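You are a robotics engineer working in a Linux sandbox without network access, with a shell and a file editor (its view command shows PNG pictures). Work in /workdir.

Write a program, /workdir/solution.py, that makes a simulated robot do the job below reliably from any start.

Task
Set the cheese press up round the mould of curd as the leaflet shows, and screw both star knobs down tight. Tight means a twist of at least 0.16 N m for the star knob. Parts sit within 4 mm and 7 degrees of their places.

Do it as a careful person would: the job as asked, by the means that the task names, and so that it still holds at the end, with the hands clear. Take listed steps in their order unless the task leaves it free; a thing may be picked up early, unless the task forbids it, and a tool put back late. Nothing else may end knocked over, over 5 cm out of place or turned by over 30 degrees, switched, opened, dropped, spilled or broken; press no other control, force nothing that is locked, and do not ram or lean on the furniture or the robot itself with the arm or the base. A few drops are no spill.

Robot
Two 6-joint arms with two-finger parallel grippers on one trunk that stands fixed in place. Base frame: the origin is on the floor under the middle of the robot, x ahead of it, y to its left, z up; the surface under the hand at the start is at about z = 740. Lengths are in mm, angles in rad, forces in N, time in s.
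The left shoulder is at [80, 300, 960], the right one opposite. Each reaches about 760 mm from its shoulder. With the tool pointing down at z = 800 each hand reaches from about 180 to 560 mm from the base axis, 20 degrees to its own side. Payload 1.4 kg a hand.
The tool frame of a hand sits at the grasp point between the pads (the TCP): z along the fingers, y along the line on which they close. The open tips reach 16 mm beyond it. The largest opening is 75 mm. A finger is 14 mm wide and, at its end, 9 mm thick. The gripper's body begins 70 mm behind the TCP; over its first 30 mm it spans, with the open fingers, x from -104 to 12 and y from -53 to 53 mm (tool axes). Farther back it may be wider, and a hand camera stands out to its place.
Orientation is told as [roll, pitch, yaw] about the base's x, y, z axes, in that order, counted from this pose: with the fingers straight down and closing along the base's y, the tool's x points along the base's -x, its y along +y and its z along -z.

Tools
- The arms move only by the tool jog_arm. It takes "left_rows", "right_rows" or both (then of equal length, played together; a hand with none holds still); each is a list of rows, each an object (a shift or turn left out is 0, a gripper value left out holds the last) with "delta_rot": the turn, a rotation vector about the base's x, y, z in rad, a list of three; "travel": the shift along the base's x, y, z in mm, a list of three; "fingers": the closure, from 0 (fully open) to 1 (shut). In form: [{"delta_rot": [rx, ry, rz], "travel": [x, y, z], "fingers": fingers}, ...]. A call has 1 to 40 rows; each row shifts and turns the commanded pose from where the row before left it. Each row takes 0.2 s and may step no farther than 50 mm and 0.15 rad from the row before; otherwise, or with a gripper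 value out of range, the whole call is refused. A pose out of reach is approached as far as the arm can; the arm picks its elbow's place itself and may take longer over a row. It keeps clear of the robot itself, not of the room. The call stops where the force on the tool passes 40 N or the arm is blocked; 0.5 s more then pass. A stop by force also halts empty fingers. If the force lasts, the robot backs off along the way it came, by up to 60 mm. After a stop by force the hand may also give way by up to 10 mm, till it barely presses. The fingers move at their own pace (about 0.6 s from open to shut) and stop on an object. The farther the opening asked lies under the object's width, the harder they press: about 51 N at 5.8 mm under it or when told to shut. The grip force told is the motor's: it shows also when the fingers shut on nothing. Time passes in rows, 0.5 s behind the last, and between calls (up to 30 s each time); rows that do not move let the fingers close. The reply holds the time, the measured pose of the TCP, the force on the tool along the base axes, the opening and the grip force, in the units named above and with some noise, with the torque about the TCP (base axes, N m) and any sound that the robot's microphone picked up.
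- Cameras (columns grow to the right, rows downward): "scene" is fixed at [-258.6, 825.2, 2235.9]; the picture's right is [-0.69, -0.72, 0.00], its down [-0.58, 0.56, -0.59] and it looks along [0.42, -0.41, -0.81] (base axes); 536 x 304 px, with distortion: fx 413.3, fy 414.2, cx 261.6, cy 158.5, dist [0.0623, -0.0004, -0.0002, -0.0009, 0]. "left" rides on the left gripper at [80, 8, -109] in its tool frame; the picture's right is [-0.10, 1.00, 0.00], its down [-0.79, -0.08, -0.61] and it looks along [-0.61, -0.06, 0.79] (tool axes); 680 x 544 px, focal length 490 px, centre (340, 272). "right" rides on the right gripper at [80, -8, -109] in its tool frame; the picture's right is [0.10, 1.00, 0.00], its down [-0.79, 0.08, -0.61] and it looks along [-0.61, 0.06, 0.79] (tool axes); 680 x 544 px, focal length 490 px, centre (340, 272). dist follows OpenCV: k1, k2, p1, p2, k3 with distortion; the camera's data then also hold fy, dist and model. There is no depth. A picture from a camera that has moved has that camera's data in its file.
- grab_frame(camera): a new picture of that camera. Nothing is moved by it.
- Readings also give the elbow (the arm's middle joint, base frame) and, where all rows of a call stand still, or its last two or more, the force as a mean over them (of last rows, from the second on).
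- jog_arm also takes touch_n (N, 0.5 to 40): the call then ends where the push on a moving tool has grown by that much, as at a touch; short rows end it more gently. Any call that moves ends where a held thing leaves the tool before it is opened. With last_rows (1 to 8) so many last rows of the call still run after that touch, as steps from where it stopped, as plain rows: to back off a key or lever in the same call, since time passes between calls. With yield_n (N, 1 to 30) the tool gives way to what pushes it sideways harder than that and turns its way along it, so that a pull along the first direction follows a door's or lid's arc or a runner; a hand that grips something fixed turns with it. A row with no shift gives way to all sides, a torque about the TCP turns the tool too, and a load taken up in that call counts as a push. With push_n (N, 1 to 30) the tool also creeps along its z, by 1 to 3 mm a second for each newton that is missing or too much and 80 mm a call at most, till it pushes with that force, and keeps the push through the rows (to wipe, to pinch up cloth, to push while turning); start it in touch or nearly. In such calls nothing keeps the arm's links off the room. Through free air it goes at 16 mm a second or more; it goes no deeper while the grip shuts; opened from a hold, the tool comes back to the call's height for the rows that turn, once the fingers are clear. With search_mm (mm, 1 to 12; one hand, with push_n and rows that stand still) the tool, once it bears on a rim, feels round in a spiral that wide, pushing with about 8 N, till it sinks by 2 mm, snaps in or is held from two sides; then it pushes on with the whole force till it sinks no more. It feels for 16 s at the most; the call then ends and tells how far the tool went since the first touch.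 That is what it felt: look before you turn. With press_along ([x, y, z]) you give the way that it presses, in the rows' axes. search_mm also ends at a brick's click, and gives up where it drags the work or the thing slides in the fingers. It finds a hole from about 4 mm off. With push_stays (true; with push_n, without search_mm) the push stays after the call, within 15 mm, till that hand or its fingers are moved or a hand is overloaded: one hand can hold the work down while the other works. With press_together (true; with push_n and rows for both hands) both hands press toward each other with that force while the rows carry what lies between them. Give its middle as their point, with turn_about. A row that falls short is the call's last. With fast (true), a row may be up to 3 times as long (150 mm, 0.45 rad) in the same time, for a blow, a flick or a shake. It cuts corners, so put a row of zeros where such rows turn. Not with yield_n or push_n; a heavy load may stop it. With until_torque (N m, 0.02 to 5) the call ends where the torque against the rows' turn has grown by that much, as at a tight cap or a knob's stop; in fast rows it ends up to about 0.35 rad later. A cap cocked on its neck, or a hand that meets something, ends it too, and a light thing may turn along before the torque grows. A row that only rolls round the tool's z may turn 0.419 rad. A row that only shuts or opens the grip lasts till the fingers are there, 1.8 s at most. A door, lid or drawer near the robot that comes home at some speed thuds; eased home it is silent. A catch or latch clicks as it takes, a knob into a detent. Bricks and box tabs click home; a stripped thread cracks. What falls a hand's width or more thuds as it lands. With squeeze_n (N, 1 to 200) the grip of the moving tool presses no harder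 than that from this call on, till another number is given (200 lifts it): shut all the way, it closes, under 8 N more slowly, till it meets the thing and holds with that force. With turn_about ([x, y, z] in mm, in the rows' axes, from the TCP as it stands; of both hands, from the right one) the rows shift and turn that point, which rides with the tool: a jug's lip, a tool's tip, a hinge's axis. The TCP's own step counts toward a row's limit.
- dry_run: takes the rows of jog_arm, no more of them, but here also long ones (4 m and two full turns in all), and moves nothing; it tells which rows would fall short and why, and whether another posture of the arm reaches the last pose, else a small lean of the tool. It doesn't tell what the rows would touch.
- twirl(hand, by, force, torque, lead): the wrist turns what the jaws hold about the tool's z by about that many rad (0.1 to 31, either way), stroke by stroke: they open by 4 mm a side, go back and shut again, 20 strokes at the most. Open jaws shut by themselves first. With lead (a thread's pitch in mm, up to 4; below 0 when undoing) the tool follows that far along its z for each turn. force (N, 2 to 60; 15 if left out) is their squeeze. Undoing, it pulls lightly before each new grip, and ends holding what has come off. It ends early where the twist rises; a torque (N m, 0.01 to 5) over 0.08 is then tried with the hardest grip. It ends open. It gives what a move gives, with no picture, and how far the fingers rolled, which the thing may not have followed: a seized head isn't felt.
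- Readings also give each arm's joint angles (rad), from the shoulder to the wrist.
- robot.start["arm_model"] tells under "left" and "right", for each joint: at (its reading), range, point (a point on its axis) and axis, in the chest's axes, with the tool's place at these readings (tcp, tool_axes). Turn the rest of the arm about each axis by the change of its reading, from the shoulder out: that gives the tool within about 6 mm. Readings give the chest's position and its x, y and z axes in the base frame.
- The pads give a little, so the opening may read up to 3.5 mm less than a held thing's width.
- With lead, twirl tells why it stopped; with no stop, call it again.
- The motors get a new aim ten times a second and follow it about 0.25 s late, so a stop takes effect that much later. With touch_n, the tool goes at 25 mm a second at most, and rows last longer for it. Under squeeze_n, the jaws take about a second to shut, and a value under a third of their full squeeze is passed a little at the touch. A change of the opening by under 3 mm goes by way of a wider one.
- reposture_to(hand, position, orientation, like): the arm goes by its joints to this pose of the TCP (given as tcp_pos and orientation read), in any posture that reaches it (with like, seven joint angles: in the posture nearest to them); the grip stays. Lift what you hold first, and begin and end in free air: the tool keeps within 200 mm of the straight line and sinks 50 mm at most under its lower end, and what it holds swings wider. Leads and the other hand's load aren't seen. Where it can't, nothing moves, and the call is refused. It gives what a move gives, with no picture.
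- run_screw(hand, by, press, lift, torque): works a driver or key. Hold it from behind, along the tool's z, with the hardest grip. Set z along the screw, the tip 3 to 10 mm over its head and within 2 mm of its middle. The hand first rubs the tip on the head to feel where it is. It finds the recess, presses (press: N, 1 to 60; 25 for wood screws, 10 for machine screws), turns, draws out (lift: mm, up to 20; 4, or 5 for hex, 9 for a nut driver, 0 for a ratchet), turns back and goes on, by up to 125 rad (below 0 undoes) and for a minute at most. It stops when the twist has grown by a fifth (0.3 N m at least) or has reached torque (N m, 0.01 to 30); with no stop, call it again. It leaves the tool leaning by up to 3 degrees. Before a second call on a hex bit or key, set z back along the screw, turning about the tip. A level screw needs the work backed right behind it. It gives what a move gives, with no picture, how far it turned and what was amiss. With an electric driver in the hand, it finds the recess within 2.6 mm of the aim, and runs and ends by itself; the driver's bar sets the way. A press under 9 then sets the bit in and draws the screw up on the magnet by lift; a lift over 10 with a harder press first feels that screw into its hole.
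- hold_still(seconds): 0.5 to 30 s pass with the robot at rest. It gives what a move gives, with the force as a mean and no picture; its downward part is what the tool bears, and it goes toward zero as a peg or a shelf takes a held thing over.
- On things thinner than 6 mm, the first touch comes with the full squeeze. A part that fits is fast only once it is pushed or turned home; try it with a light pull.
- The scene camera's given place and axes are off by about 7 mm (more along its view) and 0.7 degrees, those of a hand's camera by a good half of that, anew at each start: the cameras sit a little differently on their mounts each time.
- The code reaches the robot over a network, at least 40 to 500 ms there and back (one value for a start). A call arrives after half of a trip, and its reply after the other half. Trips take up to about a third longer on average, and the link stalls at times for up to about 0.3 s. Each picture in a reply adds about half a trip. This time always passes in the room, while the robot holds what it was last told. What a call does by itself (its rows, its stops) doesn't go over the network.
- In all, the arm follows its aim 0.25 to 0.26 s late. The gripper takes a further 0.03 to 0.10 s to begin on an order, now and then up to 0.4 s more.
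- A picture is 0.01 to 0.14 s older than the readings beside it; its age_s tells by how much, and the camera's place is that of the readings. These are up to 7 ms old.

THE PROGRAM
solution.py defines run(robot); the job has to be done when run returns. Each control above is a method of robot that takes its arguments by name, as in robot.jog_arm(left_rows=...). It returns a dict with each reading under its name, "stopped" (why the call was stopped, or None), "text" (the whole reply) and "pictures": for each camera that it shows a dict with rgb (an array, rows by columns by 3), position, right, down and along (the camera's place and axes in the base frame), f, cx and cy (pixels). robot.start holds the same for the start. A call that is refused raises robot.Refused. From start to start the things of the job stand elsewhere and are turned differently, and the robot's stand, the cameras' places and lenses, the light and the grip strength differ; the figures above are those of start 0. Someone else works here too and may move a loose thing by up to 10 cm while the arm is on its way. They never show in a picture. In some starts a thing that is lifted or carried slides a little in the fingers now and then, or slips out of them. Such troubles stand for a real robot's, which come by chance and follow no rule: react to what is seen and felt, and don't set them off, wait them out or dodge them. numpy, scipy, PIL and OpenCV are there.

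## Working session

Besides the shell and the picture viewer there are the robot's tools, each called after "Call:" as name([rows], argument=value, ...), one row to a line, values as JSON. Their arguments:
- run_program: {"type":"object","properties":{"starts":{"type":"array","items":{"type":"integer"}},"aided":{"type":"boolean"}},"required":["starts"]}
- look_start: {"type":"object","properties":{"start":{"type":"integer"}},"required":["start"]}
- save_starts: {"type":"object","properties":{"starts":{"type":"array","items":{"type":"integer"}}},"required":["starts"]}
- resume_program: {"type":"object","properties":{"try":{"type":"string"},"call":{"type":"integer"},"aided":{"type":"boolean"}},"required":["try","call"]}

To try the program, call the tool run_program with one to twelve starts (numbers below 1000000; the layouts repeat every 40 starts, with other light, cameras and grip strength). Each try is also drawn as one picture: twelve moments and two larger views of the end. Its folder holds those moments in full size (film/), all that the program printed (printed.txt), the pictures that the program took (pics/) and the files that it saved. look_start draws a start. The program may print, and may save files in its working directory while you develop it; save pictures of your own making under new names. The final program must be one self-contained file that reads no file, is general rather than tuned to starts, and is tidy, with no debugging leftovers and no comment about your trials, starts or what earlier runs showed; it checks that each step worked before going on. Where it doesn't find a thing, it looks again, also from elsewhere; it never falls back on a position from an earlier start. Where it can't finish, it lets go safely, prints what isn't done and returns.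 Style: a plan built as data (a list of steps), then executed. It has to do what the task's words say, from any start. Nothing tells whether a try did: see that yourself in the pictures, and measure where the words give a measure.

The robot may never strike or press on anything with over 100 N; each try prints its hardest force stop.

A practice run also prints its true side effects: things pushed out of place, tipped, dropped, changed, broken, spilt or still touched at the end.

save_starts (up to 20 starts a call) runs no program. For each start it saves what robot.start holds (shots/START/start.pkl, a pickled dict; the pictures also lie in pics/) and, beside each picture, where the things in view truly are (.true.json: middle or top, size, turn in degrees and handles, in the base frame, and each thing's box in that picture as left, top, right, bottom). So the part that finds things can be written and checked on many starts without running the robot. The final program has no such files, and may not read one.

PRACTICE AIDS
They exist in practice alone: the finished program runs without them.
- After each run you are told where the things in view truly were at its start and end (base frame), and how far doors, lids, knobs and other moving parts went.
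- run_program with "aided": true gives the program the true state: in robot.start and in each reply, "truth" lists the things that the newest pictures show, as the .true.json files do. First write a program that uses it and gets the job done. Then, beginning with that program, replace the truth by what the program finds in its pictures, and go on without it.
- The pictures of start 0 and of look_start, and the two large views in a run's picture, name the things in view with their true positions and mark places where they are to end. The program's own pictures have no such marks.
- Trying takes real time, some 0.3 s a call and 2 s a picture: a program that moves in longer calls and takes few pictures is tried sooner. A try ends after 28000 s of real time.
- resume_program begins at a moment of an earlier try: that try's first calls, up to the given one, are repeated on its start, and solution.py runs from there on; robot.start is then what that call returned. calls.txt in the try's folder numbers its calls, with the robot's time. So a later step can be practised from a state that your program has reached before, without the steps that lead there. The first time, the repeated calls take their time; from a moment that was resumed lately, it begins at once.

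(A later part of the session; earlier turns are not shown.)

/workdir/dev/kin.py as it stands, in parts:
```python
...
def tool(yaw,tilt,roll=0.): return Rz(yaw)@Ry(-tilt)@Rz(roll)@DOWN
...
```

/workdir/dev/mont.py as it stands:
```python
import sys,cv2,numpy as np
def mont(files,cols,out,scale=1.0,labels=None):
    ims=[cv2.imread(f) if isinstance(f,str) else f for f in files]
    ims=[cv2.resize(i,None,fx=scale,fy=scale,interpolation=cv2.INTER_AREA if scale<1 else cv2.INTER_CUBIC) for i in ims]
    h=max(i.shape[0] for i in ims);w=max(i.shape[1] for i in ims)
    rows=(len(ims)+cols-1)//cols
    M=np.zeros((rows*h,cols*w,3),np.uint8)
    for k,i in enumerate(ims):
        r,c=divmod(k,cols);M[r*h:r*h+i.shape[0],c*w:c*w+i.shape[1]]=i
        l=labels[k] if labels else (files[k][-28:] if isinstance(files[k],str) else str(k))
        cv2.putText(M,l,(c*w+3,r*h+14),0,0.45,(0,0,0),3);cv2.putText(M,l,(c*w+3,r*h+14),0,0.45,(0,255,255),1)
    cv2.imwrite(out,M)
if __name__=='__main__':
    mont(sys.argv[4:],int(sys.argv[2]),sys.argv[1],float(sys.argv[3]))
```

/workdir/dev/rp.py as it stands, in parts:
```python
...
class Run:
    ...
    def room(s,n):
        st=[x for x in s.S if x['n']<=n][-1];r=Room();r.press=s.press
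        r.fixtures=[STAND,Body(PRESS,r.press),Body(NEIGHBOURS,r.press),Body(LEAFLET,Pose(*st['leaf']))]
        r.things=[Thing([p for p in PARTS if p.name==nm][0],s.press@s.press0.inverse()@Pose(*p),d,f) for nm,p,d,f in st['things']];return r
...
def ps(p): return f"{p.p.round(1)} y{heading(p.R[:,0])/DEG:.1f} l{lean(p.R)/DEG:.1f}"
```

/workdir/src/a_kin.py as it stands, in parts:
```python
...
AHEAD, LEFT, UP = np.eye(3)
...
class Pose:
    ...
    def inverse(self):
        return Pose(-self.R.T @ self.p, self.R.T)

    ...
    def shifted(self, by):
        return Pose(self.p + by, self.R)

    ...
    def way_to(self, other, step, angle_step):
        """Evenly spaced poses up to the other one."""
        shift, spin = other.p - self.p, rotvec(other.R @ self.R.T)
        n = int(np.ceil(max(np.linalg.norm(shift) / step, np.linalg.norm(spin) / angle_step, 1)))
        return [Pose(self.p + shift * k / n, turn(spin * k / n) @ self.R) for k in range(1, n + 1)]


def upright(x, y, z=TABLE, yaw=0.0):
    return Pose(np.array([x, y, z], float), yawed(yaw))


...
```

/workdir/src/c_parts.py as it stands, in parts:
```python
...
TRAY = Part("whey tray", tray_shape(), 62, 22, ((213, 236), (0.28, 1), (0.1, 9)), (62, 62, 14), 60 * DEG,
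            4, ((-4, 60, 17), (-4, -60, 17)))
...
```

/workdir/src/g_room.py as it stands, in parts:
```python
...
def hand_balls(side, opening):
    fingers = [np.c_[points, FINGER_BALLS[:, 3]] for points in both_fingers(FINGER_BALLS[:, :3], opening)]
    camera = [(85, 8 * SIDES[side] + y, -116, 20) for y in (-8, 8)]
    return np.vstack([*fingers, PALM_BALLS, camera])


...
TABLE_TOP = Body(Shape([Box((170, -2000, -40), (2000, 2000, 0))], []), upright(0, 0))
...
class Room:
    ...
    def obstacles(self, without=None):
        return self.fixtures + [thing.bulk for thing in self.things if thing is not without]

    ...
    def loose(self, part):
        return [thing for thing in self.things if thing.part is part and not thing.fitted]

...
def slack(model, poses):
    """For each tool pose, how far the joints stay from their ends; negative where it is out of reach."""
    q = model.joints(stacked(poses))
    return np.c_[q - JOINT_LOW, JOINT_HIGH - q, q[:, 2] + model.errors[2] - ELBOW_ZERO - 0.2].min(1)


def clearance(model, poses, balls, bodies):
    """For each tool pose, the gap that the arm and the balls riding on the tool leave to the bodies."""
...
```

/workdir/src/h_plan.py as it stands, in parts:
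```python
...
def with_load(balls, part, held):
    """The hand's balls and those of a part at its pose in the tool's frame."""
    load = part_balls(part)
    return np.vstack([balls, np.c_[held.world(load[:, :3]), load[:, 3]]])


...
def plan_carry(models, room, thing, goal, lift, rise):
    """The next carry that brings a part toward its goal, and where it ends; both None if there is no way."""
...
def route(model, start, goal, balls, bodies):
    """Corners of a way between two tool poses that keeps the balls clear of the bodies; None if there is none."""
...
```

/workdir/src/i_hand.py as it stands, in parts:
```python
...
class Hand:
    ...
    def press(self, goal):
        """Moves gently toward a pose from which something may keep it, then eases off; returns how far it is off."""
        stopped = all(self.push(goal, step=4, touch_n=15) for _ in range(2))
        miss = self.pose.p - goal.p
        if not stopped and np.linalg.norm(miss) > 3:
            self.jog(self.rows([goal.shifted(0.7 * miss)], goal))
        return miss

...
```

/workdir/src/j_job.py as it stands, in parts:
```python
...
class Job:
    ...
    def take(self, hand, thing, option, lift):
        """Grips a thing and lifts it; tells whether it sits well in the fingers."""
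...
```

```bash
cd /workdir; grep -h TEXT runs/017_*/lines.txt | sed 's/^\[[0-9]*\] *//' | cut -c1-110 | sort | uniq -c | sort -rn | head; echo; grep -c "turn 17.*stopped" runs/017_*/lines.txt; echo ==== 86; awk '/STATE 0/,0' runs/017_start86/lines.txt | cut -c1-200 | sed -n '1,24p'; echo === 92;  awk '/STATE 9/,/STATE 10/' runs/017_start92/lines.txt | cut -c1-200 | grep -E "plan|TROUBLE|load|lined" | head -32
```

```text
runs/017_start80/lines.txt:2
runs/017_start83/lines.txt:259
runs/017_start86/lines.txt:0
runs/017_start89/lines.txt:4
runs/017_start92/lines.txt:4
runs/017_start95/lines.txt:4
==== 86
[41] STATE 0
[42]   mv l 1 [290. 281. 895.] err [ 3.  -0.2 -0.3] [-0.1  0.2 -0.2] F [0.6, -0.3, -0.5] w 75.0  
[43]  scan 1s tray(321,284)~3
[43] plan whey tray [320.9 283.7 740.7] y23.1 l0.0 left tilt 15 cost 1.8 yaw -25>-70 direct 2s
[44]   mv l 1 [328. 346. 812.] err [-0.7  0.6  1. ] [ 0.  -0.1  0.1] F [-0.7, -0.6, 0.8] w 75.0  
[45]   open l 28 -> 27.8 0.0 
[46]  match whey tray [320.1 283.1 741.7] y23.1 l0.1 shift [-0.8 -0.7  1. ] sc 0.87 fill 0.97 n286
[47]   mv l 2 [339. 340. 765.] err [ 0.2 -0.9 -0.6] [ 0.1  0.3 -0. ] F [-0.7, 0.1, 1.4] w 27.8  
[48]  match whey tray [320.2 282.4 742. ] y22.9 l0.1 shift [ 0.1 -0.7  0.3] sc 0.84 fill 0.93 n197
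[49]   open l 0 -> 3.2 54.9 
[50]   mv l 1 [339. 340. 792.] err [-1.9  0.  -2.3] [-0.   0.6  0. ] F [0.1, 0.7, -3.4] w 3.2  
[51]  load shift [ 3.5 -0.  -0.5] turn [ 0.2 -0.3  0.4] sc 0.71 fill 0.77 n191 
[51] TROUBLE the left hand has no clear way
[52]   mv l 1 [322. 342. 781.] err [ 1.  -0.2  0.6] [ 0.2  0.  -0.4] F [0.6, 0.1, -1.3] w 3.2  
[53]  load shift [ 0.2  0.1 -0.2] turn [-0.1  0.1  0.1] sc 0.71 fill 0.74 n191 
[54]   mv l 1 [322. 342. 773.] err [0.1 0.5 1.9] [ 0.3 -0.5  0. ] F [0.8, -1.0, -0.3] w 3.2  
[55]   mv l 1 [322. 342. 760.] err [-0.5 -0.4  3.7] [ 0.1 -0.   0.1] F [-3.0, -0.5, 8.2] w 3.2  
[56]  press [-0.5 -0.4  3.7] then [-0.4 -0.5  4.2]
[57]   open l 14 -> 14.1 0.1 
[58]   mv l 1 [312. 343. 813.] err [-4.5 -0.7 -3.4] [-0.3  0.2  0.1] F [0.4, -0.8, -0.5] w 14.1  
[59]   mv l 1 [288. 277. 897.] err [-0.2  0.5 -2.4] [-0.4  0.2 -0. ] F [-1.0, 0.4, -1.0] w 14.1  
[60]   open l 75 -> 74.7 0.1 
[61]  scan 1s tray(323,278)~3
[61] plan whey tray [323.  278.5 740.8] y39.9 l0.0 left tilt 15 cost 1.8 yaw -8>-70 direct 2s
=== 92
[322] plan star knob [ 527.2 -258.6  742.9] y-0.3 l0.0 right tilt 53 cost 2.2 yaw 12>40 direct 2s
[331]  load shift [-0.8 -0.2  0.7] turn [ 0.2 -1.3 -0.1] sc 0.76 fill 0.59 n91 
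[331] TROUBLE the right hand has no room to turn the knob
[333]  load shift [-0.1 -0.1  0.4] turn [0. 0. 0.] sc 0.67 fill 0.58 n91 
[341] plan star knob [ 531.3 -257.3  741.9] y2.1 l0.0 right tilt 53 cost 2.1 yaw 2>40 direct 2s
[351]  load shift [-0.6  0.   0.8] turn [-0.   0.2  0.1] sc 0.75 fill 0.54 n91 
[351] TROUBLE the right hand has no room to turn the knob
[353]  load shift [ 0.   0.1 -0.2] turn [-0.2 -0.1  0.2] sc 0.73 fill 0.59 n91 
[361] plan star knob [ 563.3 -115.8  741.9] y35.4 l0.0 right tilt 53 cost 2.6 yaw 47>40 direct 1s
[370]  load shift [-0.7 -0.5  1. ] turn [ 0.2  0.3 -0.3] sc 0.73 fill 0.54 n92 
[370] TROUBLE the right hand has no room to turn the knob
[372]  load shift [-0.4 -0.   0.5] turn [ 0.  -0.   0.1] sc 0.75 fill 0.50 n92 
[381] plan star knob [ 564.5 -115.1  741.7] y64.1 l0.0 right tilt 53 cost 2.9 yaw 52>40 direct 1s
[391]  load shift [-0.4  0.2  0.3] turn [-0.1  0.2  0.1] sc 0.79 fill 0.55 n93 
[391] TROUBLE the right hand has no room to turn the knob
[393]  load shift [-0.6  0.2  0.8] turn [-0.1  0.   0.1] sc 0.82 fill 0.56 n93 
[402] plan star knob [ 567.6 -113.4  741.6] y44.2 l0.0 right tilt 53 cost 3.3 yaw 44>40 direct 1s
[412]  load shift [-0.5 -0.1  0.2] turn [-0.2  0.4  0.1] sc 0.74 fill 0.57 n90 
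[412] TROUBLE the right hand has no room to turn the knob
[414]  load shift [-0.1  0.1  0.1] turn [-0.1  0.   0.1] sc 0.75 fill 0.58 n90 
[422] plan star knob [ 569.1 -111.7  741.3] y115.6 l0.0 right tilt 53 cost 3.6 yaw 44>40 direct 1s
[431]  load shift [-0.   0.1  0.4] turn [-0.   0.6  0.1] sc 0.76 fill 0.59 n92 
[431] TROUBLE the right hand has no room to turn the knob
[433]  load shift [-0.1  0.1  0.1] turn [-0.  0.  0.] sc 0.75 fill 0.59 n92 
[441] plan star knob [ 569.3 -109.6  741.5] y115.2 l0.0 right tilt 47 cost 2.5 yaw 55>20 [ 490.3 -155.8  740. ] y0.0 l0.0 8s
[451]  load shift [-0.3 -0.1  0.2] turn [-0.1  0.3  0. ] sc 0.69 fill 0.41 n88 
[453]  load shift [ 0.1 -0.  -0.1] turn [-0.1  0.1  0. ] sc 0.70 fill 0.63 n88 
[461] plan star knob [ 497.3 -152.5  740.7] y79.6 l0.0 left tilt 42 cost 0.3 yaw -40>-20 direct 0s
[472]  load shift [ 0.6  0.1 -0.4] turn [0.  0.6 0.1] sc 0.82 fill 0.40 n89 
[475]  load shift [ 0.  0. -0.] turn [ 0.   0.1 -0. ] sc 0.76 fill 0.64 n89 
[477]  load shift [-0.  0.  0.] turn [ 0. -0. -0.] sc 0.78 fill 0.64 n89 
[477] lined star knob (0, 0) [-0.1 -0.5  4.5] tilt 42 head 15
```

```bash
cd /workdir/dev; export OMP_NUM_THREADS=1; cat fin.py; cat > b1.py <<'EOF'
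from rp import *
R=Run('017_start86');room=R.room(45);th=room.loose(TRAY)[0]
goal=room.press@upright(0,0,22);print(ps(room.press))
c,e=plan_carry(R.M,room,th,goal,27,26);m=R.M[c.side]
print(c.side,c.cost,ps(c.take.tool),ps(c.leave.tool))
balls=with_load(hand_balls(c.side,3),TRAY,c.grip.inverse());obs=room.obstacles(th)+[TABLE_TOP]
a,b=c.take.tool.shifted(UP*27),c.leave.tool.shifted(UP*26)
print('gaps',clearance(m,[a,b],balls,obs),'slack',slack(m,[a,b]))
for way in [UP * 180] + [UP * 40 + 150 * way for way in (np.cross(UP, b.R[:, 1]), -AHEAD)]:
    P=b.way_to(b.shifted(way),16,1);print(way,clearance(m,P,balls,obs),slack(m,P).round(2)*100)
t=time.time();print(route(m,a,b,balls,obs),time.time()-t)
EOF
python b1.py
```

```text
import sys,glob,pickle,time
sys.path.insert(0,'/workdir/dev')
from mont import mont
for _f in sorted(glob.glob('/workdir/src/*.py')): exec(compile(open(_f).read(),_f,'exec'))
np.set_printoptions(linewidth=200,suppress=True,precision=2)
def reading(r,sd): return Pose(np.array(r[sd+'_tcp_pos']),Rotation.from_euler('xyz',r[sd+'_orientation']).as_matrix()@FINGERS_DOWN)
def mkview(e,M,grey):
    sd=e[1];v=View(e[3],M[sd],joints_for(sd,reading(e[5],sd)),e[5][sd+'_gripper_width'],grey[sd]);v.rgb=e[3]['rgb'];v.tag=e[2];return v
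def draw(v,bodies,z=1,crop=False,gamma=.7,others=(),pad=25):
    img=(255*(v.rgb[:,:,::-1]/255.)**gamma*(0.7+0.3*v.free[...,None])).astype(np.uint8)
    U=[v.outline(b,[o for o in bodies if o is not b]+list(others))[1] for b in bodies];o=np.zeros(2)
    if crop and len(U[0]):
        lo,hi=U[0].min(0),U[0].max(0);r=int((hi-lo).max()/2+pad);o=((lo+hi)/2-r).round();z=crop/(2*r)
        img=cv2.warpAffine(img,np.array([[1,0,-o[0]],[0,1,-o[1]]]),(2*r,2*r))
    img=cv2.resize(img,None,fx=z,fy=z,interpolation=cv2.INTER_CUBIC)
    for k,uu in enumerate(U):
        for u in uu: cv2.circle(img,tuple((((u-o+.5)*z-.5)*16).round().astype(int).tolist()),14,[(0,0,255),(0,255,0),(255,0,255)][min(k,2)],-1,cv2.LINE_AA,4)
    return img[::-1,::-1].copy()
def calrun(path,verbose=False):
    L=pickle.load(open(path,'rb'));P=[e for e in L if e[0]=='pic'];M={s:ArmModel(s) for s in SIDES};S=[];press=None
    grey={s:table_grey([e for e in P if e[1]==s][0][3]['rgb']) for s in SIDES}
    for sd in SIDES:
        for e in [e for e in P if e[1]==sd and e[2]=='finger'][:1]:
            S.append(sight_fingers(mkview(e,M,grey)));calibrate(list(M.values()),S,press or upright(0,0))
        for e in [e for e in P if e[1]==sd and e[2]=='cal']:
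            v=mkview(e,M,grey);r=find_board(v);s=sight_press(v,r) if r else None
            if s: S.append(s);press,ms=calibrate(list(M.values()),S,press or r)
            if verbose: print(sd,r and r.p,s is not None,press and press.p)
    if verbose:
        print(ms,heading(press.R[:,0])/DEG)
        for m in M.values(): print(m.errors*np.r_[[1/DEG]*6,1,1,1,[1/DEG]*3,1,1,1])
    return L,P,M,grey,press,S
[403.5  44.4 740. ] y-0.2 l0.0
left 1.8332961008078494 [340.5 343.1 763.6] y155.3 l165.0 [457.7  71.2 785.5] y109.8 l165.0
gaps [27.05 11.78] slack [0.45 0.79]
[  0.   0. 180.] [11.78 11.78 12.7  19.86 21.56 21.56 21.8  21.86 21.86 21.86 23.98 30.  ] [75. 70. 65. 60. 55. 49. 44. 38. 32. 25. 18. 10.]
[-50.86 141.11  40.  ] [  8.07  -6.21  -9.72 -13.49 -11.99  -9.97 -12.01 -13.49 -11.48  -8.92] [81. 82. 83. 84. 84. 84. 83. 83. 82. 81.]
[-150.    0.   40.] [  0.34 -10.78  -5.91   8.06  13.75  13.47  19.29  29.12  30.    26.72] [82. 85. 87. 88. 89. 91. 91. 89. 84. 80.]
None 12.255136728286743
```

```bash
cd /workdir; for s in 80 83 89 92 95; do echo == $s; grep -E "lined|press|lower|placed|sweep . turn 1[012] " runs/017_start$s/lines.txt | awk '/STATE/{next} {print}' | python -c "
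import sys,re
cur=''
for l in sys.stdin:
    l=re.sub(r'^\[\d+\] +','',l.strip())
    if l.startswith('lined'):
        if cur: print(cur)
        cur=re.sub(r' +',' ',l[6:])
    elif l.startswith('press') and cur: cur+=' P'+re.sub(r' +',' ',l[6:l.index('then')])
    elif l.startswith('lower'): cur+=' '+('OK' if 'OK' in l else 'FAILED')
    elif l.startswith('placed') and cur: cur+=' | '+re.sub(r' +',' ',l[l.index('seen')+5:]).replace('fill ','');print(cur);cur=''
" | grep -v "^bar.*FAILED" | cut -c1-220; done
```

```text
== 80
whey tray (0, 0) [-0.1 -0.2 7.3] tilt 15 head -89 P[ 1.5 -1.1 6. ]  OK | [ 1.1 -1.1 22.8] y-100.3 l0.2 sc 0.76 0.98 n228
mould (0, 0) [-0.1 -0.3 4.8] tilt 46 head 30 P[ 1.8 -0.7 6.3]  OK | [-0.4 -2.5 28.6] y20.0 l0.3 sc 0.75 0.24 n201
follower (0, 0) [-0.5 0.3 8. ] tilt 42 head -20 P[0.5 0.1 2.2]  P[ 1.4 -0.5 6.1]  OK | [ 1.6 -0.7 80.9] y-30.1 l0.5 sc 0.73 0.87 n80
pusher block (0, 0) [ 0.1 -0.6 3.4] tilt 35 head -21 P[ 0.6 -0. 3.9]  P[ 1.3 -0.3 5.4]  OK | [ 2.3 -0.5 92. ] y-50.0 l0.5 sc 0.89 0.87 n139
bar (3, 0) [-0.4 0.2 8.7] tilt 76 head 89 P[-0.3 0.7 5.3]  P[0.4 0.8 5.2]  OK | [ 0.4 1.2 134.1] y90.0 l0.2 sc 0.82 0.73 n51
spring (0, 0) [ 0.1 -0.3 7.9] tilt 36 head -10 P[-0.3 -0.3 2. ]  P[0.9 0.6 1.5]  OK | [ -0.3 88.7 151. ] y160.1 l0.3 sc 0.82 0.84 n62
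spring (0, 0) [0.6 0.8 9.3] tilt 46 head 29 P[-0.1 0.2 -2.8]  P[ 1. -0. 4.2]  OK | [ 0.1 -89.5 151.2] y-60.0 l0.5 sc 0.87 0.83 n75
collar (0, 0) [-0.2 0.1 10.6] tilt 42 head -10 P[-0.5 0.2 6.3]  FAILED
collar (-2.5, 0) [-0.1 0.4 12.1] tilt 42 head -10 P[ 1.9 -0.4 7. ]  FAILED
collar (3, 0) [-0.3 -0.7 8.8] tilt 42 head -10 P[-1.2 -0.5 1.1]  P[-0.6 -0.8 -1.8]  OK | [ -0.3 88.7 182.6] y40.1 l0.8 sc 0.88 0.83 n89
collar (0, 0) [0.1 0.6 7.5] tilt 47 head -31 P[ 0.4 -0.2 1.6]  P[ 0. -0.4 -0.1]  OK | [ 0.4 -87.3 184.1] y10.1 l0.4 sc 0.89 0.69 n89
star knob (0, 0) [-0.2 -1.1 8.7] tilt 42 head 23 P[1. 1.2 7.6]  P[ 0.2 0.1 -16.8]  | [ -1.7 90. 211.1] y61.6 l0.2 sc 0.73 0.86 n87
star knob (0, 0) [-0.6 0.8 2.4] tilt 47 head 60 P[-1.4 -0.7 8.1]  P[ 0.1 -0.8 -17.3]  | [ -3.1 -87.6 211. ] y0.4 l0.1 sc 0.76 0.86 n87
== 83
whey tray (0, 0) [-0.3 0.8 8.7] tilt 15 head -88 P[ 0. -0.6 6.1]  OK | [ 0. 0.1 22.8] y-36.3 l0.1 sc 0.84 0.97 n202
mould (0, 0) [0.5 0.8 7.4] tilt 25 head 60 P[-0.6 1. 5.4]  OK | [-0.1 0.4 28.4] y60.0 l0.2 sc 0.79 0.47 n229
follower (0, 0) [-0.2 -0.4 6.3] tilt 15 head -19 P[-0.4 -0.3 0.7]  P[ 1. -1. 5.]  OK | [-0.4 -0.3 81.4] y-29.9 l0.5 sc 0.72 0.88 n108
pusher block (0, 0) [-0.2 -0.6 3.9] tilt 15 head -30 P[-0.3 -0.1 -0.1]  P[1.5 1. 6.2]  OK | [ 0.3 1.4 92. ] y-59.9 l0.0 sc 0.91 0.85 n138
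bar (0, 0) [-0.8 0.9 7.4] tilt 36 head 91 P[-0.4 0.1 -1.7]  P[-0.7 -1.3 5.6]  OK | [ -0.4 -1.3 134.2] y90.1 l0.2 sc 0.85 0.63 n149
spring (0, 0) [-0.5 -1. 6. ] tilt 15 head -10 P[ 0.8 -0.1 -0.5]  P[-0.6 0.1 1.6]  OK | [ 0.5 88.7 152.1] y-100.0 l0.2 sc 0.86 0.82 n59
spring (0, 0) [ 0.2 -0.8 9.1] tilt 25 head -39 P[ 0.8 0. -1.7]  P[-0.2 0.2 1.2]  OK | [ 0.4 -87.4 152. ] y109.7 l0.2 sc 0.81 0.80 n65
collar (0, 0) [-0.5 0.7 2.6] tilt 47 head 51 P[-0. -0.1 -1.5]  P[ 0. -0.1 0.6]  OK | [ -0.3 87.3 184.6] y-60.0 l0.6 sc 0.85 0.77 n89
collar (0, 0) [-0.5 0.8 7.3] tilt 25 head 41 P[-0.7 -1. -2.8]  P[-0.3 -0.6 0.9]  OK | [ -0.7 -88.6 184.4] y9.8 l0.3 sc 0.79 0.78 n87
star knob (0, 0) [-0.4 -0.9 8.3] tilt 42 head 15 P[ 6.2 -1.9 9.4] 
star knob (-2.5, 0) [-0.5 0.5 9.5] tilt 42 head 15 P[1.2 0.9 8.9]  P[ 0.3 0.8 -16.2]  | [ -0.6 89.8 210.9] y11.3 l0.2 sc 0.81 0.81 n89
star knob (0, 0) [0.6 0.1 5.8] tilt 41 head 75 P[ 3.2 1.3 10.1]  P[-0.9 -0.9 -2.6] 
star knob (-2.5, 0) [ 0.3 -0.3 7.6] tilt 41 head 75 P[-1.5 0.1 9.8]  P[ -0. 0.5 -16.4]  | [ -2.6 -88.9 211.4] y13.0 l0.2 sc 0.79 0.86 n88
== 89
whey tray (0, 0) [-0.1 -0. 10.3] tilt 15 head 80 P[1.4 0.8 5.6]  OK | [ 1.6 -0.3 22.6] y29.1 l0.1 sc 0.82 0.98 n224
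mould (0, 0) [-0.2 -1. 6.7] tilt 46 head 30 P[2.8 1. 5.9]  OK | [ 2.9 1. 28.4] y9.9 l0.0 sc 0.76 0.41 n189
follower (0, 0) [ 0.8 -0.6 9.6] tilt 46 head 20 P[1.5 0. 1.2]  P[1.1 0.1 5.5]  OK | [ 3.2 0.2 81.2] y-20.0 l0.3 sc 0.69 0.73 n80
pusher block (0, 0) [0.7 0.4 6.1] tilt 41 head -40 P[2.7 2.1 3.8]  P[ 2.1 -0.4 6.7]  OK | [ 3.7 0.7 92.2] y-29.9 l0.1 sc 0.78 0.85 n124
bar (-2.5, 0) [0.3 0.8 3.7] tilt 47 head -90 P[-1.1 -3.5 4.3]  P[ 0.2 -0.6 4.3]  OK | [ -0.2 0.1 134.3] y90.1 l0.1 sc 0.63 0.64 n156
spring (0, 0) [ 0.6 -0.7 3.1] tilt 35 head 30 P[2.6 0.9 2.3]  P[-0.2 0.3 3.8]  OK | [ 0.3 88.2 150.8] y175.1 l0.2 sc 0.86 0.79 n57
spring (0, 0) [ 0.5 -1. 8.6] tilt 25 head 10 P[ 1.2 -0.3 -3. ]  P[ 0.5 -0.4 2.1]  OK | [ 0.4 -87.7 150.3] y40.1 l0.2 sc 0.88 0.78 n60
collar (0, 0) [ 0.7 -0.3 6.6] tilt 35 head 30 P[1. 1.4 3. ]  P[ 0.3 -0.4 5.3]  OK | [ 1.3 89. 183. ] y30.1 l0.8 sc 0.87 0.79 n88
collar (0, 0) [ 0.5 -0.6 6.2] tilt 25 head 10 P[0.7 0.3 0.2]  P[0.3 0.3 1.8]  OK | [ 0.9 -88.9 184. ] y29.8 l0.2 sc 0.75 0.76 n88
star knob (0, 0) [0.2 0.4 6.9] tilt 42 head 67 P[0.7 0. 8. ]  P[ -0.4 0.5 -16.5]  | [ -1.7 90.1 210.4] y6.1 l0.1 sc 0.82 0.87 n88
star knob (0, 0) [-0.1 0.6 7.9] tilt 47 head 45 P[ 0.2 -1.5 7.9]  P[ -0. 0.4 -16.7]  | [ -2. -87. 211.1] y30.0 l0.2 sc 0.75 0.86 n89
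== 92
whey tray (0, 0) [-0.4 -0.2 7.5] tilt 15 head -91 P[ 0.3 -0.6 6.2]  OK | [ 0.8 0.3 22.1] y-85.5 l0.3 sc 0.81 0.98 n254
mould (0, 0) [ 0.1 -0.1 8.3] tilt 25 head -70 P[-0.4 -0.5 5.1]  OK | [-0.2 0.3 28.1] y-59.7 l0.2 sc 0.78 0.17 n230
follower (0, 0) [ 0.4 -0.3 7.5] tilt 35 head -30 P[-0.3 0.9 0.1]  P[ 1.4 -2. 4.7]  OK | [ 0.3 -0.6 80.6] y-40.1 l0.5 sc 0.70 0.89 n94
pusher block (0, 0) [ 0.4 -0.4 9.7] tilt 35 head -30 P[-0.5 -0. -0.4]  P[ 1.2 -0.9 5. ]  OK | [ 0.5 -1.4 91.3] y-80.0 l0.4 sc 0.76 0.88 n139
bar (3, 0) [ 0.8 -0.9 7.1] tilt 68 head 89 P[-0.4 0.3 1.5]  P[0.7 0. 6.1]  OK | [ -0.2 1.4 133.6] y90.5 l0.4 sc 0.67 0.83 n20
spring (0, 0) [-0.3 0.1 6.8] tilt 35 head -21 P[ 0.8 -0.4 1.6]  P[ 0.6 -0.8 3.8]  OK | [ 0.6 88.4 150.8] y125.0 l0.2 sc 0.86 0.78 n72
spring (0, 0) [ 0.3 -0.6 8.1] tilt 42 head 25 P[-0.1 1.4 -2.4]  P[0.2 0. 5.8]  OK | [ -0.7 -88. 150.9] y-120.1 l0.2 sc 0.78 0.81 n68
collar (0, 0) [-0.2 0.4 5.5] tilt 35 head -21 P[-0.3 0.5 0.8]  P[0.4 0.1 1.6]  OK | [ 0.3 89.1 180.8] y-20.0 l0.5 sc 0.82 0.80 n88
collar (0, 0) [0.4 1.2 6.7] tilt 35 head 30 P[ 1.1 0.1 -0. ]  P[-0. -0.1 2.3]  OK | [ 1.1 -87.8 180.7] y10.0 l0.1 sc 0.74 0.78 n89
star knob (0, 0) [-0.1 -0.5 4.5] tilt 42 head 15 P[-0.8 1.5 5.9]  P[ 0.1 -0.2 -16.7]  | [ -0.7 91.9 207.8] y60.8 l0.3 sc 0.71 0.80 n87
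star knob (0, 0) [-0.4 0.5 6.6] tilt 43 head 60 P[0.5 0.9 7. ]  P[ 0.3 -0.1 -16.7]  | [ -1.8 -87.1 208.8] y-18.1 l0.1 sc 0.68 0.89 n87
== 95
whey tray (0, 0) [-0.1 0.1 8.1] tilt 15 head 80 P[1.5 1.2 5.9]  OK | [ 2.5 -0.2 23. ] y66.4 l0.1 sc 0.84 0.97 n257
mould (0, 0) [-0.8 0.1 2.9] tilt 35 head -60 P[1.2 1.1 7.7]  OK | [ 1.6 1.2 28.3] y-50.1 l0.1 sc 0.75 -0.12 n206
follower (0, 0) [ 0.7 -0.8 8.5] tilt 60 head -30 P[ 0.7 0.1 -0.8]  P[0.8 0.2 6. ]  OK | [ 0.6 0.6 79.7] y-9.9 l0.2 sc 0.97 0.96 n33
pusher block (0, 0) [ 0.7 -0.6 10.6] tilt 41 head -40 P[-0.9 1.2 5.6]  FAILED
pusher block (-2.5, 0) [-0.3 0. 9.4] tilt 41 head -40 P[ 1.4 -0.3 4. ]  P[ 0.4 -0.8 5.4]  OK | [-0.5 1. 91.8] y-40.1 l0.3 sc 0.82 0.89 n115
bar (0, 0) [0.2 0.7 6.1] tilt 51 head -90 P[ 0.1 -0.5 2.8]  P[ 0.8 -0.9 5.4]  OK | [ 0.9 -0.3 133.5] y-90.0 l0.1 sc 0.72 0.72 n154
spring (0, 0) [-0.1 -0.3 6.7] tilt 35 head 30 P[0.7 2.2 6. ]  FAILED
spring (-2.5, 0) [-0.3 -1.6 4.9] tilt 35 head 30 P[2.8 1.7 6. ]  FAILED
spring (3, 0) [-0.2 -0.3 9.9] tilt 35 head 30 P[-0.1 1.6 -7.6]  P[-0.2 -0.4 2.1]  OK | [ -0.3 89.5 151.2] y164.9 l0.1 sc 0.88 0.78 n71
spring (0, 0) [ 0.6 -0.3 5.7] tilt 25 head 10 P[0.2 0.3 2.6]  P[ 0.7 -0.2 5.5]  OK | [ -0.6 -87.3 150.3] y165.0 l0.3 sc 0.75 0.81 n63
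collar (0, 0) [ 0.2 -1.1 5.3] tilt 35 head -40 P[ 0.3 0.3 -1.5]  P[0.3 0.3 2.2]  OK | [ 0.1 88.9 182.5] y20.0 l0.4 sc 0.86 0.81 n88
collar (0, 0) [ 0.2 -1.1 5.4] tilt 25 head 11 P[ 0.9 -0.7 -1.7]  P[-0.4 0. 1.7]  OK | [ 0.4 -88.7 183.2] y39.8 l0.2 sc 0.83 0.76 n88
star knob (0, 0) [0.5 0.6 5.4] tilt 42 head 67 P[-0.2 0.2 7.6]  P[ -0.2 0.4 -18.1]  | [ -2.3 88.8 209.9] y40.6 l0.2 sc 0.71 0.89 n90
star knob (0, 0) [ 0.4 -0.1 8.2] tilt 46 head 52 P[ 1.1 -0.7 7.7]  P[ 0.1 -0.4 -16.9]  | [ -2.6 -87.2 210.5] y37.2 l0.3 sc 0.76 0.87 n89
```

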